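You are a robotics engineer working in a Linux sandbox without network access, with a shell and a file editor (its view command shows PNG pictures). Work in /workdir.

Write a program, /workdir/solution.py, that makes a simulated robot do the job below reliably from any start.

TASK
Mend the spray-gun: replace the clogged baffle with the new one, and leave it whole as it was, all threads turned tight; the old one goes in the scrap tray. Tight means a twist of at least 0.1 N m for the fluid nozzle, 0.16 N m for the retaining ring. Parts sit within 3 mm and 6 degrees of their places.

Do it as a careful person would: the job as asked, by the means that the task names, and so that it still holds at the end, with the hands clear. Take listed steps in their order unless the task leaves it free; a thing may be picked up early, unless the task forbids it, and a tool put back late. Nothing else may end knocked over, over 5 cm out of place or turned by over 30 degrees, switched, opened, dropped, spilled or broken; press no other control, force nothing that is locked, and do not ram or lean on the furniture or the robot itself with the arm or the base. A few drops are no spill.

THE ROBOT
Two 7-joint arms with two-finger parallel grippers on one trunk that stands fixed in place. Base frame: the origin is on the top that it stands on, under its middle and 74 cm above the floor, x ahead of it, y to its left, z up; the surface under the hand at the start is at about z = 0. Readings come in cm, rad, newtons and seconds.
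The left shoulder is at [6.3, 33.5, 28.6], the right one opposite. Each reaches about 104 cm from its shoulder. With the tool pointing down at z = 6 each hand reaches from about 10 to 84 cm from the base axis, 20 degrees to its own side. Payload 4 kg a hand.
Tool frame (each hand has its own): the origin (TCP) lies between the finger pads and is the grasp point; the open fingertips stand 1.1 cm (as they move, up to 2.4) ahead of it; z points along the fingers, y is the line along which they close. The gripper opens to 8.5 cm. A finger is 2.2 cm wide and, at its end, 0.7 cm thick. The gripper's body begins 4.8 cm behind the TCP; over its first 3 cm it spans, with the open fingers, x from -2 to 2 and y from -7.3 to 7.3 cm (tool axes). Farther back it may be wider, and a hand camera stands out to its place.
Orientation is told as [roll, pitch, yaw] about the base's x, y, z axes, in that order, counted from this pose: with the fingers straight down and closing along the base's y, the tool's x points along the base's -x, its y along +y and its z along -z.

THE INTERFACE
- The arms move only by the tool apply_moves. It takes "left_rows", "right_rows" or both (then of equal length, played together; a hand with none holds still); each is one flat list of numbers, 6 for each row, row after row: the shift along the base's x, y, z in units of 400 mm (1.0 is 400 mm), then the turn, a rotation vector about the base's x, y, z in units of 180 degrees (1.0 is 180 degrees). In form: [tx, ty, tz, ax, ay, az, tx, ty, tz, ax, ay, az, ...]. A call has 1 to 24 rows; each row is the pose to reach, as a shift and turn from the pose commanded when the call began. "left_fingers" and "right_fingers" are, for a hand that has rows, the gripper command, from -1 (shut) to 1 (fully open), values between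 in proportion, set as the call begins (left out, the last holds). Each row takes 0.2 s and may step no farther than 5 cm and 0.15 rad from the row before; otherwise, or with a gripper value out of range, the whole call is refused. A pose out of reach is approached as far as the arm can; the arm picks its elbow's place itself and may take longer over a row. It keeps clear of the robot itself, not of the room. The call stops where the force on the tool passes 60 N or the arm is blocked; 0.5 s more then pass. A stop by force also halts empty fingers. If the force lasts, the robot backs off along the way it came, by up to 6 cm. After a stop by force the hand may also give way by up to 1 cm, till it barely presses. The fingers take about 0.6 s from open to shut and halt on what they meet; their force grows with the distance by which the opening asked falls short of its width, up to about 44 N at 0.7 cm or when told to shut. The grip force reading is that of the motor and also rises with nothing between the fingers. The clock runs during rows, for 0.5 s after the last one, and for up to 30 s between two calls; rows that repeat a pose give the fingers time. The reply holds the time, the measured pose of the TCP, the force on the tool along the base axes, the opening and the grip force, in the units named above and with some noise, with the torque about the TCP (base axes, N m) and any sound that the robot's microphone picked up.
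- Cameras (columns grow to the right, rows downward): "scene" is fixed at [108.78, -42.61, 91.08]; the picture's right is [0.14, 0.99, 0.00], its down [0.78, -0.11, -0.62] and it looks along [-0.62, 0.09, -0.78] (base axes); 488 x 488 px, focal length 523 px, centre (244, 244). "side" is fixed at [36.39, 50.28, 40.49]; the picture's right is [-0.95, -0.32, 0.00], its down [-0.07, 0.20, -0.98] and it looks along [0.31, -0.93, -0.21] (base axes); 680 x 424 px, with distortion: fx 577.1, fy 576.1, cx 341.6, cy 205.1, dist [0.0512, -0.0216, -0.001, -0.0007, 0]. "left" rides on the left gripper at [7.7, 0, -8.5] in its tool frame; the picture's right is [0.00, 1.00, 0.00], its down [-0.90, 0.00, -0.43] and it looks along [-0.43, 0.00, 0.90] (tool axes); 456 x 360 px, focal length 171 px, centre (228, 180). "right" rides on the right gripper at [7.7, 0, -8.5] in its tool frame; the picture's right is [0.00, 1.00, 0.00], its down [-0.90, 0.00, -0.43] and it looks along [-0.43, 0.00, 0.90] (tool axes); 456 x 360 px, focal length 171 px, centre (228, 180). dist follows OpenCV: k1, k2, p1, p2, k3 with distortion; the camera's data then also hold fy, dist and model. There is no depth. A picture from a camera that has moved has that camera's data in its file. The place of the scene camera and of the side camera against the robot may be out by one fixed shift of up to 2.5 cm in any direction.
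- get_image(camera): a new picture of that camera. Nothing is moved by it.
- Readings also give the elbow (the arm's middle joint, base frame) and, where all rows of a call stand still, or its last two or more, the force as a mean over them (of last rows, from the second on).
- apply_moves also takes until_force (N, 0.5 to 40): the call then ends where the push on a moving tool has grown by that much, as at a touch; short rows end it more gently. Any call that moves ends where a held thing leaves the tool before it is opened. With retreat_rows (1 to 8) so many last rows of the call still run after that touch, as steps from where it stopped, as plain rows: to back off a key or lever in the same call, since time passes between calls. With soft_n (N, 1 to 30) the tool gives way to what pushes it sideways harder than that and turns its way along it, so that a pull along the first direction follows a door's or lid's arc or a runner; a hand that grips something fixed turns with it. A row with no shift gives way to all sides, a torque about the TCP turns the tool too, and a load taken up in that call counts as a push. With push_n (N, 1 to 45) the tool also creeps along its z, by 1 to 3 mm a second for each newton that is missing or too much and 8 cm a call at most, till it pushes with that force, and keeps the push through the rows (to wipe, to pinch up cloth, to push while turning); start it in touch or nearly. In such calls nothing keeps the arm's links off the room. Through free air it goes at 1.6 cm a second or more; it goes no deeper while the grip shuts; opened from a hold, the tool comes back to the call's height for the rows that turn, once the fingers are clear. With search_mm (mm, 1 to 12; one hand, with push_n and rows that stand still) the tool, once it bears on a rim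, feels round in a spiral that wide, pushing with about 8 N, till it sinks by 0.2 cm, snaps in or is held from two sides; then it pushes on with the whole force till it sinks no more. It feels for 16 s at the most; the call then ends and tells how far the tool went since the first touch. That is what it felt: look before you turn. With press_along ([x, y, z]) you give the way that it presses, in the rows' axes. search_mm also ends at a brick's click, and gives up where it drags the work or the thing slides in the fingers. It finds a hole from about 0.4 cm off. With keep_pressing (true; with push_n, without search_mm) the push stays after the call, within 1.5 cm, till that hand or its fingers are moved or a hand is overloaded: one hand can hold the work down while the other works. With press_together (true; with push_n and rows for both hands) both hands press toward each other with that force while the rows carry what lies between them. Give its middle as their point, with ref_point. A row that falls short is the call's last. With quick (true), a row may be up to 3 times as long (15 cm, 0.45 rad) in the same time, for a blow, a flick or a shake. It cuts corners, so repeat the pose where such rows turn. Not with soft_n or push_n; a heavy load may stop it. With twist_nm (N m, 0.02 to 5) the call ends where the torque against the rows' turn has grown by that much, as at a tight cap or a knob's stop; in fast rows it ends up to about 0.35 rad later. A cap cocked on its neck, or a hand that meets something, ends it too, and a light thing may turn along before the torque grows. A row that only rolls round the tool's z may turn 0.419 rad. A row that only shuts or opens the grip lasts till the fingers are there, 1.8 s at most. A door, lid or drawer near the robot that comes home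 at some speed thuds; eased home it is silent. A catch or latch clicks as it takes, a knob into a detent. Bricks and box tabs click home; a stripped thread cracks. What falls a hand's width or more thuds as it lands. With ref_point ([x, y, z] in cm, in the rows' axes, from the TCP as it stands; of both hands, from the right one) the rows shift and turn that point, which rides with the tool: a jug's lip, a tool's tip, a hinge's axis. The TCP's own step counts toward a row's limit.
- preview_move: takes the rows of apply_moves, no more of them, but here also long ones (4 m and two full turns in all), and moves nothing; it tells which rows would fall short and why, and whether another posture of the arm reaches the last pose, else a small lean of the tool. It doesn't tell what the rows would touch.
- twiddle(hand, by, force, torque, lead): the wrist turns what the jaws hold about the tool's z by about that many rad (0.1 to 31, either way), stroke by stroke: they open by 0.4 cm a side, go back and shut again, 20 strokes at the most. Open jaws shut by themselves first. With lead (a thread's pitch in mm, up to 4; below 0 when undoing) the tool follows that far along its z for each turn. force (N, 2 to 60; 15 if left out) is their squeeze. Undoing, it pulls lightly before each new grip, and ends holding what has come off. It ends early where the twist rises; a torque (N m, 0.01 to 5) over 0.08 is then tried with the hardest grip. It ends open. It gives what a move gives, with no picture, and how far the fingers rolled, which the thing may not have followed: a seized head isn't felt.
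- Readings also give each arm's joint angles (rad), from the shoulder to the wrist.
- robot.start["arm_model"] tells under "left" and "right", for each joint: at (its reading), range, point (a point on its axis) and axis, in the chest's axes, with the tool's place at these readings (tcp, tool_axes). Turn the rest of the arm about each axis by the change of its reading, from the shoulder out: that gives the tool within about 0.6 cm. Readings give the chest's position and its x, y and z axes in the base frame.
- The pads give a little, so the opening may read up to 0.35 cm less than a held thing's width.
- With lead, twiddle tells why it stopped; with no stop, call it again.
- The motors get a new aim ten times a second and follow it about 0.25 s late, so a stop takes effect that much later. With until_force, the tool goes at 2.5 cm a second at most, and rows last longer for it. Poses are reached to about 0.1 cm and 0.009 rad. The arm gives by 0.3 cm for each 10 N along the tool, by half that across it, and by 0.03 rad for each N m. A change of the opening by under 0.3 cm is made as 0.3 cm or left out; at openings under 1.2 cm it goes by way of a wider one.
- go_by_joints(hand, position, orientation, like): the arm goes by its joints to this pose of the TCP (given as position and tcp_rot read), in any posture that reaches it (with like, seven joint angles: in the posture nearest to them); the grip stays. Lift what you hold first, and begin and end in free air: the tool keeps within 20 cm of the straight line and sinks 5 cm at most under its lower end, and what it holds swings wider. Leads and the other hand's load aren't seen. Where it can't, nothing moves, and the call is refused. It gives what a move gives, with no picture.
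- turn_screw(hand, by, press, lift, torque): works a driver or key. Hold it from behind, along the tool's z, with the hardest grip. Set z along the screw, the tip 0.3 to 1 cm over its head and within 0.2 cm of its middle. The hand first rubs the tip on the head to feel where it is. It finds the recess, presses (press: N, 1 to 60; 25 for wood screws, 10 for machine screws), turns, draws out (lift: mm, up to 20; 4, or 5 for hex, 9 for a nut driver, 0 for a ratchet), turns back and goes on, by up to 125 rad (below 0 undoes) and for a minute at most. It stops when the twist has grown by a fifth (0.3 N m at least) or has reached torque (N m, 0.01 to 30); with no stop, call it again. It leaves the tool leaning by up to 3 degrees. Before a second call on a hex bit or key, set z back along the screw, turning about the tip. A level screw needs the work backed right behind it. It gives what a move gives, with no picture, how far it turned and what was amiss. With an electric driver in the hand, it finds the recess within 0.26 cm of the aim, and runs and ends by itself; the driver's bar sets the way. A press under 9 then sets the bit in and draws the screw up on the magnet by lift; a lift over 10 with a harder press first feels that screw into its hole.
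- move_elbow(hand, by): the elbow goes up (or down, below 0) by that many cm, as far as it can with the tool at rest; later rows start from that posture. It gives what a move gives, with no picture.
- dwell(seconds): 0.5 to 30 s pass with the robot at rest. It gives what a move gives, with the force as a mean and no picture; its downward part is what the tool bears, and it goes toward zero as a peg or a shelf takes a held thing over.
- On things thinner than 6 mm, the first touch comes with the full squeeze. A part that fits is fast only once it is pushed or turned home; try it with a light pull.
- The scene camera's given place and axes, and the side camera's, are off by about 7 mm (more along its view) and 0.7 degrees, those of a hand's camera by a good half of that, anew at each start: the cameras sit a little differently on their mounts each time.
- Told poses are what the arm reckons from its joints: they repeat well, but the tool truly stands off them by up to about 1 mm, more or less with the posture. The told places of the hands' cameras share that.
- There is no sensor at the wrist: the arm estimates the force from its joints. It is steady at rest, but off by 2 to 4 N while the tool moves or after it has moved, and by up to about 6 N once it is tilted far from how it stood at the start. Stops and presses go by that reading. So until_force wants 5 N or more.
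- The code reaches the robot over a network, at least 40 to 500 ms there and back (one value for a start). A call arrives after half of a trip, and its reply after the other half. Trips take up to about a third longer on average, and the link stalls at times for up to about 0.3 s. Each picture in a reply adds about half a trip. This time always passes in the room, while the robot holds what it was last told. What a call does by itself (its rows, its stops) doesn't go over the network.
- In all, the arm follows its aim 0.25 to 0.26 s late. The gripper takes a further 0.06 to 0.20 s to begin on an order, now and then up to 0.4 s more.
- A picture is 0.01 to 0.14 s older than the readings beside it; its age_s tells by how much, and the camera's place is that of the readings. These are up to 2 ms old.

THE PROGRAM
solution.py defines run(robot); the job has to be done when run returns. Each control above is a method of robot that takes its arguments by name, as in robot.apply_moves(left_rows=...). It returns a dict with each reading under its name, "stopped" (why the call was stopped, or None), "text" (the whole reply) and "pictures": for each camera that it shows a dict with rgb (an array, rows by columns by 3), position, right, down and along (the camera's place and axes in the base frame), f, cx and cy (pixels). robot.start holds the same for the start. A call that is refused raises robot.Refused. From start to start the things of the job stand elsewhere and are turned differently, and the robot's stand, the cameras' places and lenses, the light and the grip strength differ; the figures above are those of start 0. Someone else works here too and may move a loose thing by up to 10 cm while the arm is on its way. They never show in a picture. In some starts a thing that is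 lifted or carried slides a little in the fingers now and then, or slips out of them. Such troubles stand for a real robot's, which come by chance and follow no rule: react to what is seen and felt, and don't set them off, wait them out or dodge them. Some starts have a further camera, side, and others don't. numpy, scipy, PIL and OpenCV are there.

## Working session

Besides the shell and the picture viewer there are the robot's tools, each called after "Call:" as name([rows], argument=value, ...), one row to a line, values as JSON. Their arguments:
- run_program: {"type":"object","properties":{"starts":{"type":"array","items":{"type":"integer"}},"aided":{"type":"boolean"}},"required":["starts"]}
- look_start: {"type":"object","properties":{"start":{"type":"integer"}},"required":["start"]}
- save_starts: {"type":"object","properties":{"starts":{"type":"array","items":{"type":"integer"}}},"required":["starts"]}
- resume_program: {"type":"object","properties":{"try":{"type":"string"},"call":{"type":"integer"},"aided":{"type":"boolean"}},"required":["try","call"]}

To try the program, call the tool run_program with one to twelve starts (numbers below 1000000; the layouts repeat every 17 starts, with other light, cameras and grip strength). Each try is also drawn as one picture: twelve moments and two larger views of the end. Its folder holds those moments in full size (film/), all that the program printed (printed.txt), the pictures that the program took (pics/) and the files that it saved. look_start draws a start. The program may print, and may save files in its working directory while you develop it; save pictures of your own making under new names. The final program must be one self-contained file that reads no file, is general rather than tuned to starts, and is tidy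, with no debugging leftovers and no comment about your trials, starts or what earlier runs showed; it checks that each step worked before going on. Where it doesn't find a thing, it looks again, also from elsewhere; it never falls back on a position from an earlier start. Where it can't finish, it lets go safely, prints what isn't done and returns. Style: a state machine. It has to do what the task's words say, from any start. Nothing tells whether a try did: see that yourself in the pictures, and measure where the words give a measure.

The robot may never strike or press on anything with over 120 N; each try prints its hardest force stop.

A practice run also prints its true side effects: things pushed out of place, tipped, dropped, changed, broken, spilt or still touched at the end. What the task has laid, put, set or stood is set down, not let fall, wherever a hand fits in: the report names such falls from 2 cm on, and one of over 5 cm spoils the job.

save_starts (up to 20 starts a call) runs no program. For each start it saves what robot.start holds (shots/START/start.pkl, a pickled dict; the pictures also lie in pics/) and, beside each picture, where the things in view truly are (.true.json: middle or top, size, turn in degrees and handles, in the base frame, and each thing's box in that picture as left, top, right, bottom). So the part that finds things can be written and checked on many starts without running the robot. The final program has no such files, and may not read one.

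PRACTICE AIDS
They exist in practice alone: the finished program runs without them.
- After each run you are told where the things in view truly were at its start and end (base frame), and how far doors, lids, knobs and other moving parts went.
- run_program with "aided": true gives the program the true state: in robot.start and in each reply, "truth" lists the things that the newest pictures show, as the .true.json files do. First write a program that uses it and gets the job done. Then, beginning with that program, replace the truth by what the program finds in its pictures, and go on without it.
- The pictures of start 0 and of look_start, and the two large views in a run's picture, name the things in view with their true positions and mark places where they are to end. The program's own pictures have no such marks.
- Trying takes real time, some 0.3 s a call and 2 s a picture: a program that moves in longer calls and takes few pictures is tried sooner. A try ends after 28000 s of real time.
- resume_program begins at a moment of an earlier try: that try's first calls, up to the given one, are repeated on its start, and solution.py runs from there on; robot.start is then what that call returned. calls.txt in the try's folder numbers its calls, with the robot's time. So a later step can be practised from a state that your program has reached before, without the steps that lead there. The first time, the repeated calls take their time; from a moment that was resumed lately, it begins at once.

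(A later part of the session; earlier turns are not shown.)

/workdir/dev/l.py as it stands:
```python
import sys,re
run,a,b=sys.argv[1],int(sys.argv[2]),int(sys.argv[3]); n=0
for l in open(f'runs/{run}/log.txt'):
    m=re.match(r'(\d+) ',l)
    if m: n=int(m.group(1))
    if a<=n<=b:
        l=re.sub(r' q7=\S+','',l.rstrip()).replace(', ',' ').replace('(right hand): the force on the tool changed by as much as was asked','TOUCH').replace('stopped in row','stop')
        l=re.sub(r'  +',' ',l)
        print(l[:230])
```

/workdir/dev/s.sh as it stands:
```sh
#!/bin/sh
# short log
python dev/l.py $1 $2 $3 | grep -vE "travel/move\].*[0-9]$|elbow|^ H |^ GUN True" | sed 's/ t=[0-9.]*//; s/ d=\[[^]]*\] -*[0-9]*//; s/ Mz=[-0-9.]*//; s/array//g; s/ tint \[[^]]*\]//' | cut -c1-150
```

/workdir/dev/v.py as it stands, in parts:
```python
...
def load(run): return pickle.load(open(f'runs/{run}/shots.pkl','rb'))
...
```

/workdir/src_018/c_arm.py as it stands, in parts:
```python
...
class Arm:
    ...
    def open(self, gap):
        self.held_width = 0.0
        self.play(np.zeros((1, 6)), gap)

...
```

Call:
run_program(starts=[29,31,32,34,38,39,40,41,42,43], aided=true)

```text
start 29: the program ran to its end; ended at 1519 s after 608 calls; force stops 0; side effects: none; picture: runs/020_start29/film.png
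truly, at the start (base frame, cm): new baffle middle [70.5, -34.3, 1.7], turned 120.0 degrees; air cap middle [54.1, -37.1, 16.8], turned 135.0 degrees; retaining ring middle [54.1, -37.1, 14.7], turned 135.0 degrees; gun scrap top [62.0, -50.3, 1.6], turned 150.0 degrees; leaflet middle [34.7, -60.7, 13.3], turned 127.0 degrees; clamped spray gun middle [51.2, -34.2, 7.7], turned 135.0 degrees; spray gun work board middle [55.5, -33.6, 1.3], turned 135.0 degrees; scrap tray middle [62.0, -50.3, 2.5], turned 150.0 degrees
truly, at the end (base frame, cm): new baffle middle [54.0, -37.1, 14.7], turned 111.0 degrees; air cap middle [54.1, -37.1, 16.8], turned -45.0 degrees; retaining ring middle [44.8, -14.6, 3.4], turned -120.0 degrees; clogged baffle middle [62.1, -50.1, 2.1], turned 150.0 degrees; gun scrap top [62.0, -50.3, 1.6], turned 150.0 degrees; clamped spray gun middle [51.2, -34.2, 7.7], turned 135.0 degrees; spray gun work board middle [55.5, -33.6, 1.3], turned 135.0 degrees
DROP air cap home 58; DROP air cap side 232; DROP retaining side 304; Not done: the step GRIP keeps failing. Left to do or to check: mount the retaining ring, align the air cap, tighten the retaining ring.
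fin0 sur4 | uns29 par44 | sea62 par78 | uns94 res117 | scr133 | mou151 | mou167 | tig181 | sea238 exa249 par261 sea270 exa281 mou290 | sea310 exa321 par333 sea341 exa352 par363 sea371 exa382 par395 sea403 exa414 par426 sea434 exa445 par458 sea466 exa477 par488 sea496 exa507 par520 sea528 exa539 par550 sea558 exa569 par582 sea590 exa601 real 1987
{'new baffl': ([54.0, -37.1, 14.7], 111.0, 0), 'fluid noz': ([54.1, -37.1, 15.4], 117.0, 0), 'clogged b': ([62.1, -50.1, 2.1], 150.0, 0)}

start 31: the program ran to its end; ended at 411 s after 166 calls; force stops 0; side effects: none; picture: runs/020_start31/film.png
truly, at the start (base frame, cm): new baffle middle [78.2, -51.2, 1.7], turned 108.0 degrees; air cap middle [57.6, -40.6, 16.8], turned 135.0 degrees; retaining ring middle [57.6, -40.6, 14.7], turned 135.0 degrees; gun scrap top [67.3, -54.7, 1.6], turned -130.0 degrees; leaflet middle [37.2, -58.7, 13.3], turned 131.0 degrees; clamped spray gun middle [54.7, -37.7, 7.7], turned 135.0 degrees; spray gun work board middle [59.1, -37.1, 1.3], turned 135.0 degrees; scrap tray middle [67.3, -54.7, 2.5], turned -130.0 degrees
truly, at the end (base frame, cm): new baffle middle [45.0, -10.1, 1.7], turned 84.0 degrees; air cap middle [56.9, -22.3, 2.9], turned 136.0 degrees; fluid nozzle middle [43.2, -31.2, 3.3], turned 90.0 degrees; retaining ring middle [48.4, -18.2, 2.5], turned 127.0 degrees; clogged baffle middle [67.7, -54.8, 2.1], turned 45.0 degrees; gun scrap top [67.4, -54.7, 1.6], turned -130.0 degrees; clamped spray gun middle [54.8, -37.7, 7.7], turned 135.0 degrees; spray gun work board middle [59.1, -37.1, 1.3], turned 135.0 degrees
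DROP clogged b home 112; DROP new baffl side 151; Not done: the place of the new baffle is out of reach. Left to do or to check: mount the new baffle, mount the fluid nozzle, tighten the fluid nozzle, mount the air cap, mount the retaining ring, align the air cap, tighten the retaining ring.
fin0 sur4 | uns29 par44 | par59 | uns74 res97 | sea116 scr133 | par153 real 673
{'new baffl': ([45.0, -10.1, 1.7], 84.0, 0), 'fluid noz': ([43.2, -31.2, 3.3], 90.0, 0), 'clogged b': ([67.7, -54.8, 2.1], 45.0, 0)}

start 32: the program ran to its end; ended at 531 s after 230 calls; force stops 0; side effects: none; picture: runs/020_start32/film.png
truly, at the start (base frame, cm): new baffle middle [64.9, -31.8, 1.7], turned 54.0 degrees; air cap middle [54.1, -37.1, 16.8], turned 135.0 degrees; retaining ring middle [54.1, -37.1, 14.7], turned 135.0 degrees; gun scrap top [72.1, -47.7, 1.6], turned -73.0 degrees; leaflet middle [32.3, -55.2, 13.3], turned 132.0 degrees; clamped spray gun middle [51.2, -34.2, 7.7], turned 135.0 degrees; spray gun work board middle [55.5, -33.6, 1.3], turned 135.0 degrees
truly, at the end (base frame, cm): new baffle middle [65.0, -31.8, 1.7], turned 54.0 degrees; air cap middle [60.5, -49.9, 2.9], turned 150.0 degrees; fluid nozzle middle [54.2, -37.1, 15.8], turned -164.0 degrees; retaining ring middle [45.7, -16.2, 2.5], turned -174.0 degrees; clogged baffle middle [54.2, -37.1, 14.7], turned 135.0 degrees; gun scrap top [72.1, -47.7, 1.6], turned -73.0 degrees; clamped spray gun middle [51.3, -34.2, 7.7], turned 135.0 degrees; spray gun work board middle [55.6, -33.6, 1.3], turned 135.0 degrees
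DROP retaining home 43; DROP air cap home 79; DROP fluid noz home 137; Not done: the step GRIP keeps failing. Left to do or to check: rest the fluid nozzle, scrap the clogged baffle, mount the new baffle, mount the fluid nozzle, tighten the fluid nozzle, mount the air cap, mount the retaining ring, align the air cap, tighten the retaining ring.
fin0 sur4 | uns29 sea47 uns62 par65 | sea83 par99 | uns115 sea141 exa150 real 796
{'new baffl': ([65.0, -31.8, 1.7], 54.0, 0), 'fluid noz': ([54.2, -37.1, 15.8], -164.0, 0), 'clogged b': ([54.2, -37.1, 14.7], 135.0, 0)}

start 34: the program ran to its end; ended at 1561 s after 602 calls; force stops 0; side effects: none; picture: runs/020_start34/film.png
truly, at the start (base frame, cm): new baffle middle [66.9, -32.8, 1.7], turned -32.0 degrees; air cap middle [54.1, -37.1, 16.8], turned 135.0 degrees; retaining ring middle [54.1, -37.1, 14.7], turned 135.0 degrees; gun scrap top [70.3, -51.6, 1.6], turned 164.0 degrees; leaflet middle [41.7, -63.9, 13.3], turned 135.0 degrees
truly, at the end (base frame, cm): new baffle middle [54.1, -37.1, 14.7], turned 176.0 degrees; air cap middle [54.2, -37.2, 16.8], turned 135.0 degrees; retaining ring middle [44.9, -14.5, 3.4], turned -120.0 degrees; clogged baffle middle [70.3, -51.7, 2.1], turned 165.0 degrees; gun scrap top [70.3, -51.6, 1.6], turned 164.0 degrees; clamped spray gun middle [51.2, -34.2, 7.7], turned 135.0 degrees; spray gun work board middle [55.5, -33.6, 1.3], turned 135.0 degrees
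DROP new baffl side 131; DROP fluid noz board 189; DROP retaining side 300; Not done: the step GRIP keeps failing. Left to do or to check: mount the retaining ring, align the air cap, tighten the retaining ring.
fin0 sur4 | uns29 par44 | par59 | uns74 res97 | scr113 | sea137 exa148 sea152 exa162 mou174 | sea195 exa205 mou216 | tig230 | mou285 | sea306 exa317 par330 sea338 exa349 par360 sea368 exa379 par392 sea400 exa411 par422 sea430 exa441 par453 sea461 exa472 par483 sea491 exa502 par515 sea523 exa534 par545 sea553 exa564 par576 sea584 exa595 real 1971
{'new baffl': ([54.1, -37.1, 14.7], 176.0, 180), 'fluid noz': ([54.1, -37.2, 15.4], 106.0, 0), 'clogged b': ([70.3, -51.7, 2.1], 165.0, 0)}

start 38: the program ran to its end; ended at 1261 s after 548 calls; force stops 0; side effects: none; picture: runs/020_start38/film.png
truly, at the start (base frame, cm): new baffle middle [64.4, -45.4, 1.7], turned -156.0 degrees; air cap middle [54.1, -37.1, 16.8], turned 135.0 degrees; retaining ring middle [54.1, -37.1, 14.7], turned 135.0 degrees; gun scrap top [74.1, -51.0, 1.6], turned -143.0 degrees; leaflet middle [36.7, -55.7, 13.3], turned 132.0 degrees; clamped spray gun middle [51.2, -34.2, 7.7], turned 135.0 degrees
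truly, at the end (base frame, cm): new baffle middle [54.3, -37.0, 14.7], turned -90.0 degrees; air cap middle [54.3, -37.1, 16.8], turned 135.0 degrees; retaining ring middle [54.3, -37.1, 14.7], turned -34.0 degrees; clogged baffle middle [74.8, -51.3, 2.1], turned -151.0 degrees; gun scrap top [74.2, -51.0, 1.6], turned -143.0 degrees; clamped spray gun middle [51.3, -34.1, 7.7], turned 135.0 degrees; spray gun work board middle [55.6, -33.5, 1.3], turned 135.0 degrees; leaflet middle [36.8, -55.5, 13.3], turned 134.0 degrees; scrap tray middle [74.2, -51.0, 2.5], turned -143.0 degrees
DROP fluid noz home 96; DROP clogged b home 132; DROP retaining side 266; Done: the new baffle is in, both threads are tight and the old baffle is in the tray.
fin0 sur4 | uns29 par44 | par59 | uns74 sea100 uns114 res117 | sea136 scr153 | mou172 | mou188 | tig201 | mou251 | sea272 exa283 par296 sea304 exa315 par326 sea334 exa345 par357 sea365 exa376 par387 sea395 exa406 par419 sea427 exa438 par449 par456 par463 sea471 exa482 mou491 | ali499 | tig507 | ins541 real 1721
{'new baffl': ([54.3, -37.0, 14.7], -90.0, 0), 'fluid noz': ([54.3, -37.1, 15.4], -56.0, 0), 'clogged b': ([74.8, -51.3, 2.1], -151.0, 0)}

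start 39: the program ran to its end; ended at 720 s after 352 calls; force stops 0; side effects: none; picture: runs/020_start39/film.png
truly, at the start (base frame, cm): new baffle middle [76.7, -46.5, 1.7], turned -14.0 degrees; air cap middle [57.6, -40.6, 16.8], turned 135.0 degrees; retaining ring middle [57.6, -40.6, 14.7], turned 135.0 degrees; gun scrap top [67.2, -52.4, 1.6], turned 58.0 degrees
truly, at the end (base frame, cm): new baffle middle [57.7, -40.6, 14.7], turned -17.0 degrees; air cap middle [57.8, -40.6, 16.8], turned 133.0 degrees; retaining ring middle [57.8, -40.6, 14.7], turned -172.0 degrees; clogged baffle middle [67.4, -52.5, 2.1], turned 60.0 degrees; gun scrap top [67.2, -52.4, 1.6], turned 58.0 degrees; clamped spray gun middle [54.8, -37.7, 7.7], turned 135.0 degrees; spray gun work board middle [59.1, -37.1, 1.3], turned 135.0 degrees; scrap tray middle [67.2, -52.4, 2.5], turned 58.0 degrees; leaflet middle [41.0, -66.8, 13.3], turned 144.0 degrees
DROP retaining home 44; DROP air cap home 81; DROP fluid noz board 189; Done: the new baffle is in, both threads are tight and the old baffle is in the tray.
fin0 sur4 | uns30 sea48 uns64 par67 | sea85 par101 | uns117 res140 | scr156 | mou174 | sea195 exa205 mou216 | tig229 | mou281 | mou296 | ali304 | tig311 | ins345 real 1108
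{'new baffl': ([57.7, -40.6, 14.7], -17.0, 0), 'fluid noz': ([57.8, -40.6, 15.4], 117.0, 0), 'clogged b': ([67.4, -52.5, 2.1], 60.0, 0)}

start 40: the program ran to its end; ended at 823 s after 384 calls; force stops 0; side effects: none; picture: runs/020_start40/film.png
truly, at the start (base frame, cm): new baffle middle [64.9, -44.5, 1.7], turned 109.0 degrees; air cap middle [54.1, -37.1, 16.8], turned 135.0 degrees; retaining ring middle [54.1, -37.1, 14.7], turned 135.0 degrees; gun scrap top [75.0, -51.1, 1.6], turned -57.0 degrees; leaflet middle [34.6, -54.1, 13.3], turned 130.0 degrees
truly, at the end (base frame, cm): new baffle middle [54.2, -37.1, 14.7], turned -168.0 degrees; air cap middle [54.1, -37.1, 16.8], turned -45.0 degrees; retaining ring middle [54.2, -37.1, 14.7], turned -177.0 degrees; clogged baffle middle [75.4, -51.0, 2.1], turned 120.0 degrees; gun scrap top [75.1, -51.1, 1.6], turned -57.0 degrees; clamped spray gun middle [51.3, -34.2, 7.7], turned 135.0 degrees; spray gun work board middle [55.5, -33.6, 1.3], turned 135.0 degrees; leaflet middle [34.6, -54.0, 13.3], turned 130.0 degrees; scrap tray middle [75.1, -51.1, 2.5], turned -57.0 degrees
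DROP retaining home 43; DROP air cap home 79; DROP air cap side 251; Done: the new baffle is in, both threads are tight and the old baffle is in the tray.
fin0 sur4 | uns29 sea47 uns62 par65 | sea83 par99 | uns114 res137 | scr153 | mou171 | mou187 | tig201 | sea257 exa268 par280 sea289 exa300 mou309 | mou324 | ali334 | tig342 | ins377 real 1265
{'new baffl': ([54.2, -37.1, 14.7], -168.0, 0), 'fluid noz': ([54.2, -37.1, 15.4], 120.0, 0), 'clogged b': ([75.4, -51.0, 2.1], 120.0, 0)}

start 41: the program ran to its end; ended at 821 s after 386 calls; force stops 0; side effects: none; picture: runs/020_start41/film.png
truly, at the start (base frame, cm): new baffle middle [72.8, -37.6, 1.7], turned 1.0 degrees; air cap middle [54.1, -37.1, 16.8], turned 135.0 degrees; retaining ring middle [54.1, -37.1, 14.7], turned 135.0 degrees; gun scrap top [66.1, -48.9, 1.6], turned -142.0 degrees; leaflet middle [41.0, -63.2, 13.3], turned 140.0 degrees; clamped spray gun middle [51.2, -34.2, 7.7], turned 135.0 degrees
truly, at the end (base frame, cm): new baffle middle [54.1, -37.0, 14.7], turned -33.0 degrees; air cap middle [54.1, -37.0, 16.8], turned 135.0 degrees; retaining ring middle [54.2, -37.0, 14.7], turned -174.0 degrees; clogged baffle middle [66.3, -48.9, 2.1], turned 45.0 degrees; gun scrap top [66.1, -48.9, 1.6], turned -142.0 degrees; clamped spray gun middle [51.2, -34.1, 7.7], turned 135.0 degrees; spray gun work board middle [55.5, -33.5, 1.3], turned 135.0 degrees; scrap tray middle [66.1, -48.9, 2.5], turned -142.0 degrees; leaflet middle [40.4, -63.6, 13.3], turned 142.0 degrees
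DROP retaining home 43; DROP air cap home 79; DROP new baffl side 171; Done: the new baffle is in, both threads are tight and the old baffle is in the tray.
fin0 sur4 | uns29 sea47 uns62 par65 | sea83 par99 | uns114 res137 | scr153 | sea177 exa188 par201 par206 sea214 exa225 mou235 | mou251 | tig265 | mou314 | mou329 | ali337 | tig344 | ins379 real 1196
{'new baffl': ([54.1, -37.0, 14.7], -33.0, 0), 'fluid noz': ([54.2, -37.0, 15.4], 124.0, 0), 'clogged b': ([66.3, -48.9, 2.1], 45.0, 0)}

start 42: the program ran to its end; ended at 695 s after 354 calls; force stops 0; side effects: none; picture: runs/020_start42/film.png
truly, at the start (base frame, cm): new baffle middle [61.5, -31.4, 1.7], turned 113.0 degrees; air cap middle [54.1, -37.1, 16.8], turned 135.0 degrees; retaining ring middle [54.1, -37.1, 14.7], turned 135.0 degrees; gun scrap top [74.4, -50.3, 1.6], turned -115.0 degrees; leaflet middle [38.6, -65.9, 13.3], turned 143.0 degrees; clamped spray gun middle [51.2, -34.2, 7.7], turned 135.0 degrees; spray gun work board middle [55.5, -33.6, 1.3], turned 135.0 degrees
truly, at the end (base frame, cm): new baffle middle [54.0, -37.1, 14.7], turned 112.0 degrees; air cap middle [54.1, -37.2, 16.8], turned 134.0 degrees; retaining ring middle [54.1, -37.2, 14.7], turned -175.0 degrees; clogged baffle middle [74.6, -50.4, 2.1], turned 60.0 degrees; gun scrap top [74.4, -50.3, 1.6], turned -115.0 degrees; clamped spray gun middle [51.2, -34.3, 7.7], turned 135.0 degrees; spray gun work board middle [55.5, -33.6, 1.3], turned 135.0 degrees; scrap tray middle [74.4, -50.3, 2.5], turned -115.0 degrees; leaflet middle [38.6, -65.9, 13.3], turned 143.0 degrees
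DROP retaining home 43; DROP clogged b home 134; DROP new baffl side 173; Done: the new baffle is in, both threads are tight and the old baffle is in the tray.
fin0 sur4 | uns29 sea47 uns62 par65 | par80 | uns96 res119 | sea138 scr155 | sea179 exa189 mou199 | mou215 | tig229 | mou282 | mou297 | ali305 | tig312 | ins347 real 1073
{'new baffl': ([54.0, -37.1, 14.7], 112.0, 0), 'fluid noz': ([54.1, -37.2, 15.4], 112.0, 0), 'clogged b': ([74.6, -50.4, 2.1], 60.0, 0)}

start 43: the program ran to its end; ended at 789 s after 350 calls; force stops 0; side effects: none; picture: runs/020_start43/film.png
truly, at the start (base frame, cm): new baffle middle [59.5, -50.4, 1.7], turned 98.0 degrees; air cap middle [54.1, -37.1, 16.8], turned 135.0 degrees; retaining ring middle [54.1, -37.1, 14.7], turned 135.0 degrees; gun scrap top [67.9, -57.2, 1.6], turned 135.0 degrees; leaflet middle [38.0, -61.0, 13.3], turned 141.0 degrees
truly, at the end (base frame, cm): new baffle middle [54.0, -37.0, 14.7], turned 158.0 degrees; air cap middle [54.1, -37.1, 16.8], turned 134.0 degrees; retaining ring middle [54.1, -37.1, 14.7], turned -177.0 degrees; clogged baffle middle [67.9, -57.3, 2.1], turned 134.0 degrees; gun scrap top [67.9, -57.2, 1.6], turned 135.0 degrees; clamped spray gun middle [51.1, -34.2, 7.7], turned 135.0 degrees; spray gun work board middle [55.5, -33.6, 1.3], turned 135.0 degrees; leaflet middle [38.0, -61.0, 13.3], turned 141.0 degrees; scrap tray middle [67.9, -57.2, 2.5], turned 135.0 degrees
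DROP retaining home 43; DROP fluid noz home 117; DROP air cap side 252; Done: the new baffle is in, both threads are tight and the old baffle is in the tray.
fin0 sur4 | uns29 sea47 uns62 par65 | par80 | uns95 sea121 uns136 res139 | scr155 | mou173 | mou189 | tig202 | sea258 exa268 mou277 | mou292 | ali300 | tig307 | ins343 real 1187
{'new baffl': ([54.0, -37.0, 14.7], 158.0, 0), 'fluid noz': ([54.1, -37.1, 15.4], -178.0, 0), 'clogged b': ([67.9, -57.3, 2.1], 134.0, 0)}
```

```bash
cd /workdir && dev/s.sh 020_start29 320 354 | grep -v " pic \|scrap tray" | cut -c1-140; python dev/l.py 020_start29 333 341 | grep " H "; echo; dev/s.sh 020_start32 149 166| grep -v " pic "; grep -B1 "MOVED leaflet" runs/02*/log.txt runs/019*/log.txt | cut -c1-190
```

```text
 CANDS 2.05@[ 62.1 -50.3 2.4]/0 0.99@[ 61.6 -48.8 2.4]/0 0.54@[ 88.2 -33.2 2.4]/0 0.45@[ 81.3 -29.3 2.4]/0
 NOTICE retaining ring True (([ 44.05 -18.18 2.5 ]) ([ 0. 0. -1.])) true [44.0 -18.4 2.5] yaw -163.0 tilt 180 15s
 CANDS 2.47@[ 44. -18.2 2.5]/180 2.05@[ 44.2 -18.4 2.5]/0 1.35@[ 44. -18.1 3.3]/90 1.31@[ 43.9 -18.1 3.3]/90
== EXAMINE retaining ring
324 [examine/travel/descend] p=[44.04 -18.23 9.99] e=[ 0.2 0. -135.4] F=[0.2 1.5 0.8] gap=5.92
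 NOTICE retaining ring True (([ 44.08 -18.44 2.5 ]) ([ 0. 0. -1.])) true [44.0 -18.4 2.5] yaw -163.0 tilt 180 1s
 CANDS 2.60@[ 44.1 -18.4 2.5]/180 1.87@[ 44.1 -18.4 2.5]/0 1.18@[ 43.8 -18.8 3.3]/90 1.17@[ 45. -18.3 3.3]/90
== GRIP retaining ring
328 [grip/travel/descend] p=[44.36 -17.32 8.3] e=[ 0. -41.9 -105.5] F=[2.6 5.0 2.3] gap=5.92
 SIGHT retaining ring True score 2.53 [ 44.08 -18.37 2.51] yaw -1.1 tilt 180 true [44.0 -18.4 2.5] yaw -163.0 tilt 180
330 [grip/descend] p=[44.41 -17.29 3.77] e=[ 0. -41.9 -105.5] F=[1.6 3.9 2.5] gap=5.92
 SIGHT retaining ring True score 1.96 [ 44.05 -18.45 2.46] yaw 0.9 tilt 180 true [44.0 -18.4 2.5] yaw -163.0 tilt 180
332 [grip/close] p=[44.42 -17.28 3.8] e=[ 0. -41.9 -105.5] F=[1.7 3.7 2.1] gap=4.33
== LIFT retaining ring
333 [lift] p=[44.4 -17.31 5.85] e=[ 0. -41.8 -105.5] F=[0.7 4.9 2.9] gap=4.33
== PARK retaining ring
337 [park/travel/descend] p=[43.93 -13.86 16.57] e=[ 0.3 47.9 149.9] F=[0.3 1.7 4.6] gap=4.33
 HOLD mid [ 0.08 0.01 -1.95] lean -138 yaw 111.6 score 2.11
339 [park/set_down/descend] p=[43.89 -13.83 5.87] e=[ 0.2 48. 149.9] F=[1.7 -0.1 3.0] gap=4.33
340 [park/set_down/touch] p=[43.84 -13.83 4.59] e=[ 0.2 47.9 149.9] F=[0.9 2.6 6.5] gap=4.33 stop 7 TOUCH; the
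341 [park/set_down/let_go/open] p=[43.86 -13.85 4.58] e=[ 0. 48.2 149.7] F=[1.4 2.0 4.7] gap=6.0
== SEARCH retaining ring
342 [search/open] p=[43.86 -13.85 4.58] e=[ 0. 48.2 149.7] F=[1.5 2.2 4.8] gap=6.0
 CANDS 2.06@[ 62.1 -50.3 2.4]/0 0.99@[ 61.6 -48.7 2.4]/0 0.53@[ 85.9 -33.4 2.4]/0 0.46@[ 81.3 -29.2 2.4]/0
 NOTICE retaining ring True (([ 45.05 -14.1 3.36]) ([ 0.85 -0.52 0. ])) true [45.0 -14.3 3.4] yaw 60.0 tilt 90 12s
 CANDS 1.89@[ 45. -14.1 3.4]/90 1.88@[ 45. -14.1 3.4]/90 1.71@[ 45. -13.9 2.5]/180 1.54@[ 44.7 -13.5 2.5]/0
== EXAMINE retaining ring
354 [examine/travel/descend] p=[45.05 -14.13 10.8] e=[ -0.1 -0.2 -135.4] F=[0.8 2.1 1.2] gap=6.0
 H retaining ring [-0.04 -0.09 -1.78] tilt 180 yaw -57 -162.0 at [44.0 -18.4] [3.2 5.8]
 H retaining ring [-0.11 -0.06 -1.8 ] tilt 180 yaw -57 -163.0 at [44.0 -18.4] [7.2 9.7]
 H retaining ring [-0.07 -0.05 -1.82] tilt 139 yaw -64 -169.0 at [44.4 -17.2] [18.7 24.7]
 H retaining ring [ 0.09 -0.06 -1.85] tilt 138 yaw -64 86.0 at [43.8 -13.8] [18.6 24.6]
 H retaining ring [ 0.14 -0.08 -1.74] tilt 90 yaw -90 60.0 at [45.0 -14.4] [12.3 18.4]
 H retaining ring [ 0.11 -0.07 -1.78] tilt 90 yaw -90 60.0 at [45.0 -14.4] [1.6 7.7]
 H retaining ring [ 0.08 -0.04 -1.69] tilt 90 yaw -90 60.0 at [44.9 -14.4] [0.3 6.4]

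 NOTICE scrap tray True (([ 72.34 -47.73 2.45]) ([0. 0. 1.])) true [72.1 -47.7 2.5] yaw -73.0 tilt 0 4s
 CANDS 1.58@[ 72.3 -47.7 2.4]/0 0.83@[ 72.9 -46.3 2.4]/0 0.42@[ 85.3 -33.1 2.4]/0 0.36@[ 84.8 -31.6 2.4]/0
 NOTICE fluid nozzle True (([ 45.33 -12.98 2.05]) ([0.79 0.62 0. ])) true [54.2 -37.1 15.8] yaw -164.0 tilt 0 6s
 CANDS 0.66@[ 45.3 -13. 2. ]/90 0.64@[ 54.2 -37.1 15.8]/0 0.55@[ 40.2 -27.9 3.3]/0 0.23@[ 60.2 -51.2 3.3]/0
== EXAMINE fluid nozzle
153 [examine/travel/descend] p=[45.34 -13.0 9.54] e=[ 0.1 -0.2 -135.1] F=[-0.8 -0.9 0.9] gap=3.28
 NOTICE fluid nozzle True (([ 43.63 -13.85 2.07]) ([-0.57 0.82 0. ])) true [54.2 -37.1 15.8] yaw -164.0 tilt 0 1s
 CANDS 0.96@[ 43.6 -13.8 2.1]/90 0.77@[ 44.8 -13.2 2.1]/90 0.73@[ 45.1 -13.3 2.1]/90 0.72@[ 45.3 -14.2 3.3]/0
== GRIP fluid nozzle
157 [grip/travel/descend] p=[42.8 -12.67 8.36] e=[ -0.3 -42. -55. ] F=[-0.3 0.5 2.0] gap=3.28
 SIGHT fluid nozzle True score 0.64 [ 43.24 -14.56 2.12] yaw -69.4 tilt 90 true [54.2 -37.1 15.8] yaw -164.0 tilt 0
159 [grip/travel/descend] p=[42.72 -13.19 8.4] e=[ 0. -41.8 -69.2] F=[0.8 1.5 0.4] gap=3.28
160 [grip/descend] p=[42.7 -13.2 6.12] e=[ 0.3 -42.2 -69.5] F=[0.8 1.0 4.5] gap=3.28 stop 5 TOUCH; the
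161 [grip/descend/move] p=[42.69 -13.18 8.44] e=[ -0.6 -41.8 -68.9] F=[-0.1 -0.3 0.4] gap=3.28
== GRIP fluid nozzle
166 [grip/travel/descend] p=[42.73 -13.14 8.4] e=[ -0.3 42. 110.5] F=[-1.0 1.6 1.0] gap=3.28
runs/020_start38/log.txt-      H clogged baffle [-0.02 -0.06 -2.01] tilt 0 yaw -91 -151.0 at [74.3, -51.3] [3.1, 4.2]
runs/020_start38/log.txt:      MOVED leaflet [36.6, -55.7, 13.3] 132.0 -> [36.6, -55.5, 13.4] 133.0 tilt 1
--
runs/020_start38/log.txt-      H clogged baffle [-0.05 -0.01 -2.04] tilt 1 yaw -91 -151.0 at [74.5, -51.3] [1.6, 2.6]
runs/020_start38/log.txt:      MOVED leaflet [36.6, -55.5, 13.4] 133.0 -> [36.7, -55.2, 13.4] 134.0 tilt 1
--
runs/020_start38/log.txt-164 [grip/travel/move] t=382.8 d=[-2.9   0.75 19.93] 0 p=[71.39, -50.54, 23.14] e=[  0.    0.3 -60.5] F=[0.0, 0.1, -1.0] Mz=-0.08 gap=4.76 q7=2.162 the right upper a
runs/020_start38/log.txt:      MOVED leaflet [36.7, -55.2, 13.4] 134.0 -> [36.8, -55.5, 13.3] 134.0 tilt 0
--
runs/020_start41/log.txt-      H new baffle [-0.6  -0.05 -2.45] tilt 97 yaw 89 -11.0 at [73.0, -36.7] [3.4, 7.2]
runs/020_start41/log.txt:      MOVED leaflet [41.0, -63.2, 13.3] 140.0 -> [40.4, -63.6, 13.3] 142.0 tilt 0
```

```bash
cd /workdir && grep -h "upper arm\|forearm\|elbow \|touch[a-z]* the" runs/019*/log.txt runs/02*/log.txt | grep -v "^[0-9]* elbow" | sed 's/.*q7=[^ ]* //' | sort | uniq -c; grep -l "upper arm" runs/0*/log.txt; python dev/l.py 020_start38 153 168 | grep -v "^ H\|SIGHT\|HOLD" | cut -c1-200;  python dev/l.py 020_start41 198 203 | cut -c1-170; dev/s.sh 020_start29 354 385 | grep -v " pic \|scrap tray\|@. 62" | cut -c1-140; python dev/l.py 020_start29 363 371 | grep " H "
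```

```text
      1 the right upper arm leant on something, up to 11 N stopped in row 8 (right hand): the force on the tool changed by as much as was asked; the 
      1 the right upper arm leant on something, up to 15 N
      1 the right upper arm leant on something, up to 31 N hardest press of base, trunk or arm so far: 31 N
      1 the right upper arm leant on something, up to 37 N hardest press of base, trunk or arm so far: 43 N
      1 the right upper arm leant on something, up to 4 N
      1 the right upper arm leant on something, up to 42 N hardest press of base, trunk or arm so far: 43 N
      1 the right upper arm leant on something, up to 43 N hardest press of base, trunk or arm so far: 43 N
      1 the right upper arm leant on something, up to 8 N
runs/018_start15/log.txt
runs/018_start21/log.txt
runs/020_start38/log.txt
runs/020_start40/log.txt
153 [lift] t=361.5 d=[0. 0. 0.51] -0 p=[54.28 -37.03 17.29] e=[ -0.3 0. -135.5] F=[-2.1 0.9 -1.8] Mz=-0.11 gap=3.2
== SCRAP clogged baffle
154 [scrap/travel/move] t=363.1 d=[0. 0. 6.24] 0 p=[54.28 -37.02 23.54] e=[ -0.2 0. -135.4] F=[-2.3 1.1 -0.6] Mz=-0.17 gap=3.2
155 [scrap/travel/move] t=366.0 d=[ 17.05 -13.45 -0.01] 75 p=[71.31 -50.54 23.46] e=[ -0.2 0.1 -60.2] F=[-1.7 -0.3 -0.9] Mz=-0.06 gap=3.2
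156 [scrap/travel/descend] t=370.6 d=[ 2.91 -0.73 -9.37] -0 p=[74.21 -51.21 14.09] e=[ -0.2 0. -60.2] F=[-2.1 -0.7 -0.8] Mz=-0.01 gap=3.2
157 pic 38 right
158 [scrap/travel/descend] t=374.2 d=[ 0.05 -0.06 -6.49] -0 p=[74.4 -51.25 7.82] e=[ -0.1 -0.1 -60.3] F=[-0.7 1.6 -0.5] Mz=-0.02 gap=3.2 the right upper arm leant on something up to 15 N
159 pic 39 right
160 [scrap/set_down/descend] t=376.3 d=[-0.03 -0.02 -2.36] 0 p=[74.35 -51.29 5.71] e=[ 0.3 -0.2 -60.1] F=[-1.1 0.6 -0.5] Mz=0.04 gap=3.2 the right upper arm leant on something up to 31 N hardest press
 MOVED leaflet [36.6 -55.7 13.3] 132.0 -> [36.6 -55.5 13.4] 133.0 tilt 1
161 [scrap/set_down/touch] t=378.7 d=[-0.02 0. -2.12] -0 p=[74.51 -51.33 4.14] e=[ 0.5 -0.4 -60.1] F=[0.6 0.5 3.6] Mz=0.07 gap=3.2 the right upper arm leant on something up to 43 N hardest press of ba
 MOVED leaflet [36.6 -55.5 13.4] 133.0 -> [36.7 -55.2 13.4] 134.0 tilt 1
162 [scrap/set_down/let_go/open] t=380.2 d=[0. 0. 0.] 0 p=[74.68 -51.3 4.51] e=[ 0.9 -0.6 -60. ] F=[-2.8 2.2 -0.7] Mz=-0.08 gap=4.76 the right upper arm leant on something up to 42 N hardest press of 
 MOVED clogged baffle [74.5 -51.3 2.1] -151.0 -> [74.7 -51.3 2.1] -151.0 tilt 0
163 pic 40 right
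== NEXT_STEP clogged baffle
== GRIP new baffle
164 [grip/travel/move] t=382.8 d=[-2.9 0.75 19.93] 0 p=[71.39 -50.54 23.14] e=[ 0. 0.3 -60.5] F=[0.0 0.1 -1.0] Mz=-0.08 gap=4.76 the right upper arm leant on something up to 37 N hardest press of base
 MOVED leaflet [36.7 -55.2 13.4] 134.0 -> [36.8 -55.5 13.3] 134.0 tilt 0
165 [grip/travel/move] t=387.9 d=[-7.02 5.09 0.11] -156 p=[64.35 -45.45 23.21] e=[ 0.1 0.2 143.4] F=[-0.6 0.1 0.0] Mz=-0.13 gap=4.76 hardest press of base trunk or arm so far: 43 N
166 [grip/travel/descend] t=394.6 d=[ 0.02 0. -15.16] 0 p=[64.35 -45.44 7.98] e=[ 0.1 0.1 143.6] F=[-0.6 1.9 0.7] Mz=0.09 gap=4.76 hardest press of base trunk or arm so far: 43 N
167 pic 41 right
168 [grip/descend] t=397.3 d=[-0.01 0.06 -4.42] 0 p=[64.34 -45.38 3.61] e=[ -0.3 -0.2 144. ] F=[-0.3 0.1 0.1] Mz=-0.02 gap=4.76 hardest press of base trunk or arm so far: 43 N
198 pic 49 right
 SIGHT new baffle True score 1.85 [ 73.12 -36.74 2.68] yaw -97.0 tilt 90 tint [ 0.72 1.19 -0.81 0.02 0.46] true [73.1 -36.7 2.8] yaw -7.0 tilt 90
199 [grip] t=473.3 d=[ 0.05 0.06 -0.02] 0 p=[73.01 -37.98 3.96] e=[ 0. 42.2 -97.1] F=[0.0 -0.6 1.6] Mz=0.13 gap=4.74
200 [grip/close] t=474.4 d=[0. 0. 0.] 0 p=[72.99 -37.98 4.04] e=[ 0. 42.2 -97.1] F=[-1.8 -2.1 -0.6] Mz=-0.08 gap=3.07
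== LIFT new baffle
201 [lift] t=476.2 d=[0. 0. 2.04] -0 p=[73.02 -37.98 6.07] e=[ 0. 42.2 -97.1] F=[-1.7 -1.0 -1.2] Mz=-0.25 gap=3.07
 H new baffle [-0.11 0.02 -1.81] tilt 90 yaw 89 -8.0 at [73.2 -36.7] [2.9 6.8]
== PARK new baffle
202 [park/travel/move] t=478.1 d=[0. 0. 4.] -0 p=[72.97 -38.06 10.14] e=[ 0. 42.1 -97.1] F=[0.4 0.2 -0.4] Mz=-0.02 gap=3.07
 H new baffle [-0.11 -0.03 -1.77] tilt 90 yaw 89 -8.0 at [73.1 -36.8] [6.9 10.8]
203 [park/travel/move] t=480.0 d=[ 0.01 0.02 13.42] 0 p=[72.99 -37.94 23.44] e=[ -0.2 -0.1 -97.2] F=[0.5 -0.2 -0.4] Mz=-0.06 gap=3.07
 H new baffle [-0.04 0.01 -1.74] tilt 48 yaw 99 2.0 at [73.0 -37.9] [19.9 23.4]
354 [examine/travel/descend] p=[45.05 -14.13 10.8] e=[ -0.1 -0.2 -135.4] F=[0.8 2.1 1.2] gap=6.0
 NOTICE retaining ring True (([ 45.08 -14.38 3.31]) ([-0.86 0.51 0. ])) true [45.0 -14.3 3.4] yaw 60.0 tilt 90 1s
 CANDS 2.48@[ 45.1 -14.4 3.3]/90 2.45@[ 45.1 -14.4 3.3]/90 0.97@[ 44.8 -14.7 2.5]/0 0.90@[ 45.7 -14.4 3.4]/90
== GRIP retaining ring
358 [grip/travel/descend] p=[43.97 -13.72 9.05] e=[ -0.2 41.9 149.1] F=[0.9 0.7 5.5] gap=6.0
 SIGHT retaining ring True score 2.60 [ 44.98 -14.34 3.26] yaw 149.6 tilt 90 true [45.0 -14.3 3.4] yaw 60.0 tilt 90
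360 [grip/descend] p=[43.95 -13.78 4.51] e=[ -0.1 41.9 149.6] F=[0.3 0.8 2.8] gap=6.0
 SIGHT retaining ring True score 2.53 [ 45.02 -14.35 3.24] yaw 149.0 tilt 90 true [45.0 -14.3 3.4] yaw 60.0 tilt 90
362 [grip/close] p=[43.91 -13.76 4.5] e=[ 0.2 41.9 149.7] F=[1.7 0.4 2.7] gap=4.35
== LIFT retaining ring
363 [lift] p=[43.88 -13.73 6.5] e=[ 0.2 41.9 149.7] F=[2.5 1.5 3.5] gap=4.35
== PARK retaining ring
367 [park/travel/descend] p=[45.06 -13.33 15.86] e=[ -0.3 -46. -89.9] F=[1.6 2.7 3.5] gap=4.35
 HOLD mid [-0.03 0.06 -1.99] lean 48 yaw -0.1 score 2.35
369 [park/set_down/descend] p=[45.02 -13.17 5.16] e=[ -0.2 -46. -89.9] F=[0.7 2.6 3.6] gap=4.35
370 [park/set_down/touch] p=[44.98 -13.1 3.91] e=[ -0.3 -46.3 -90.5] F=[1.2 2.8 4.7] gap=4.35 stop 8 TOUCH; the
371 [park/set_down/let_go/open] p=[44.97 -13.11 3.91] e=[ -0.2 -45.8 -90.6] F=[1.6 3.0 3.8] gap=5.95
 MOVED retaining ring [44.9 -14.0 2.6] -142.0 -> [44.9 -14.0 2.5] -142.0 tilt 180
== SEARCH retaining ring
372 [search/open] p=[44.98 -13.11 3.92] e=[ -0.1 -45.8 -90.6] F=[1.6 3.0 3.8] gap=5.95
 NOTICE retaining ring True (([ 45.03 -13.9 2.5 ]) ([ 0. -0. -1.])) true [44.9 -14.0 2.5] yaw -142.0 tilt 180 9s
 CANDS 2.45@[ 45. -13.9 2.5]/180 1.98@[ 45.1 -14. 2.5]/0 1.60@[ 45.1 -14.2 3.3]/90 1.49@[ 45.1 -14.2 3.3]/90
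== EXAMINE retaining ring
385 [examine/travel/descend] p=[45.04 -13.88 10.02] e=[ 0.1 -0.1 -135.6] F=[0.0 0.7 0.0] gap=5.92
 H retaining ring [-0.2 -0.08 -1.66] tilt 90 yaw -91 59.0 at [45.0 -14.3] [2.3 8.5]
 H retaining ring [-0.16 -0.12 -1.56] tilt 90 yaw -91 59.0 at [45.0 -14.3] [6.4 12.6]
 H retaining ring [-0.2 -0.09 -1.75] tilt 131 yaw -62 87.0 at [44.1 -13.7] [18.7 25.0]
 H retaining ring [-0.4 -0.06 -1.7 ] tilt 131 yaw -63 -153.0 at [45.1 -12.9] [18.6 25.0]
 H retaining ring [-0.3 -0.05 -1.64] tilt 178 yaw -51 -141.0 at [45.0 -14.3] [13.1 15.9]
 H retaining ring [-0.33 -0.02 -1.61] tilt 178 yaw -51 -141.0 at [45.0 -14.1] [2.4 5.2]
 H retaining ring [-0.32 -0.06 -1.56] tilt 178 yaw -51 -142.0 at [44.9 -14.0] [1.2 3.9]
```

```bash
cd /workdir && grep "MOVED retaining" runs/020_start32/log.txt | tail -4; grep -n "SIGHT retaining" runs/020_start32/log.txt | tail -1; dev/s.sh 020_start31 143 156 | grep -v " pic " | head -12; dev/s.sh 020_start34 146 175 | grep "new baffle\|CANDS.*1.7" | head -14; python dev/v.py 40 3.5 020_start34:$(python - <<'EOF'
import pickle
S=pickle.load(open('runs/020_start34/shots.pkl','rb'))
print(','.join(str(i) for i,s in enumerate(S) if 'new baffle' in s['tag'] and not s['tag'].startswith('SEARCH')))
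EOF
)
```

```text
      MOVED retaining ring [44.8, -14.6, 2.5] -174.0 -> [45.5, -14.9, 2.5] -173.0 tilt 0
      MOVED retaining ring [45.5, -14.9, 2.5] -173.0 -> [46.2, -15.6, 2.5] -174.0 tilt 0
      MOVED retaining ring [46.1, -15.6, 2.5] -174.0 -> [45.7, -16.2, 2.5] -174.0 tilt 0
119:   SIGHT retaining ring True score 2.16 [ 44.77 -14.67   2.5 ] yaw -55.7 tilt 0 tint [ 1.11  0.49 -0.35 -0.45  0.99] true [44.8, -14.7, 2.5] yaw -174.0 tilt 0
 SIGHT clogged baffle True score 1.49 [ 67.67 -54.83 2.1 ] yaw 44.9 tilt 0 true [67.7 -54.8 2.1] yaw 45.0 tilt 0
== NEXT_STEP clogged baffle
== GRIP new baffle
146 [grip/travel/descend] p=[78.02 -49.92 8.41] e=[ -0.2 -42. -71.1] F=[-1.2 -0.5 -0.5] gap=4.75
 SIGHT new baffle True score 1.84 [ 78.26 -51.27 1.7 ] yaw -11.2 tilt 0 true [78.2 -51.2 1.7] yaw 108.0 tilt 0
148 [grip/descend] p=[77.9 -50.19 3.87] e=[ -0.3 -41.9 -71.1] F=[-1.6 0.5 -0.5] gap=4.75
 SIGHT new baffle True score 1.63 [ 78.3 -51.4 1.7] yaw -6.0 tilt 0 true [78.2 -51.2 1.7] yaw 108.0 tilt 0
150 [grip] p=[77.79 -50.28 3.94] e=[ 0.2 -42.2 -66.2] F=[-1.2 0.9 -1.1] gap=4.75
151 [grip/close] p=[77.78 -50.25 3.95] e=[ 0.2 -42.2 -66.2] F=[-1.1 1.0 -1.1] gap=3.17
 DROP new baffle side
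== LIFT new baffle
152 [lift] p=[77.78 -50.26 5.92] e=[ 0.3 -42.1 -66.3] F=[-1.2 1.0 -1.6] gap=3.17
 CANDS 2.10@[ 70.4 -51.7 2.4]/0 1.16@[ 68.9 -52.5 2.4]/0 1.00@[ 73.3 -52.5 2.4]/0 0.59@[ 85.6 -32.4 2.4]/0
 NOTICE new baffle True (([ 67.37 -34.03 1.7 ]) ([0. 0. 1.])) true [67.3 -34.0 1.7] yaw 57.0 tilt 180 9s
 CANDS 1.84@[ 67.4 -34. 1.7]/0 0.86@[ 65.6 -55.4 2.8]/90 0.84@[ 67. -34.1 2.8]/90 0.62@[ 66.3 -32.4 2.8]/90
== EXAMINE new baffle
 MOVED new baffle [67.3 -34.0 1.7] 57.0 -> [66.0 -38.5 1.7] 57.0 tilt 180
 MOVED new baffle [66.0 -38.5 1.7] 57.0 -> [65.5 -40.0 1.7] 57.0 tilt 180
 NOTICE new baffle False (([ 67.37 -34.03 1.7 ]) ([0. 0. 1.])) true [65.5 -40.0 1.7] yaw 57.0 tilt 180 0s
 CANDS 0.00@[ 66.9 -34.2 1.7]/0 0.00@[ 67.6 -34.8 2.8]/90 0.00@[ 67.1 -33.9 2.8]/90
== SEARCH new baffle
 MOVED new baffle [65.5 -40.0 1.7] 57.0 -> [64.4 -43.5 1.7] 61.0 tilt 180
 CANDS 2.12@[ 70.4 -51.7 2.4]/0 1.21@[ 68.9 -52.5 2.4]/0 1.20@[ 71.8 -52.1 2.4]/0 0.57@[ 85.7 -32.4 2.4]/0
 NOTICE new baffle True (([ 64.46 -43.54 1.7 ]) ([0. 0. 1.])) true [64.4 -43.5 1.7] yaw 61.0 tilt 180 10s
 CANDS 1.80@[ 64.5 -43.5 1.7]/0 0.83@[ 66.3 -55.6 2.8]/90 0.77@[ 85.6 -33.4 1.6]/90 0.73@[ 64.4 -43.6 2.8]/90
== EXAMINE new baffle
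```

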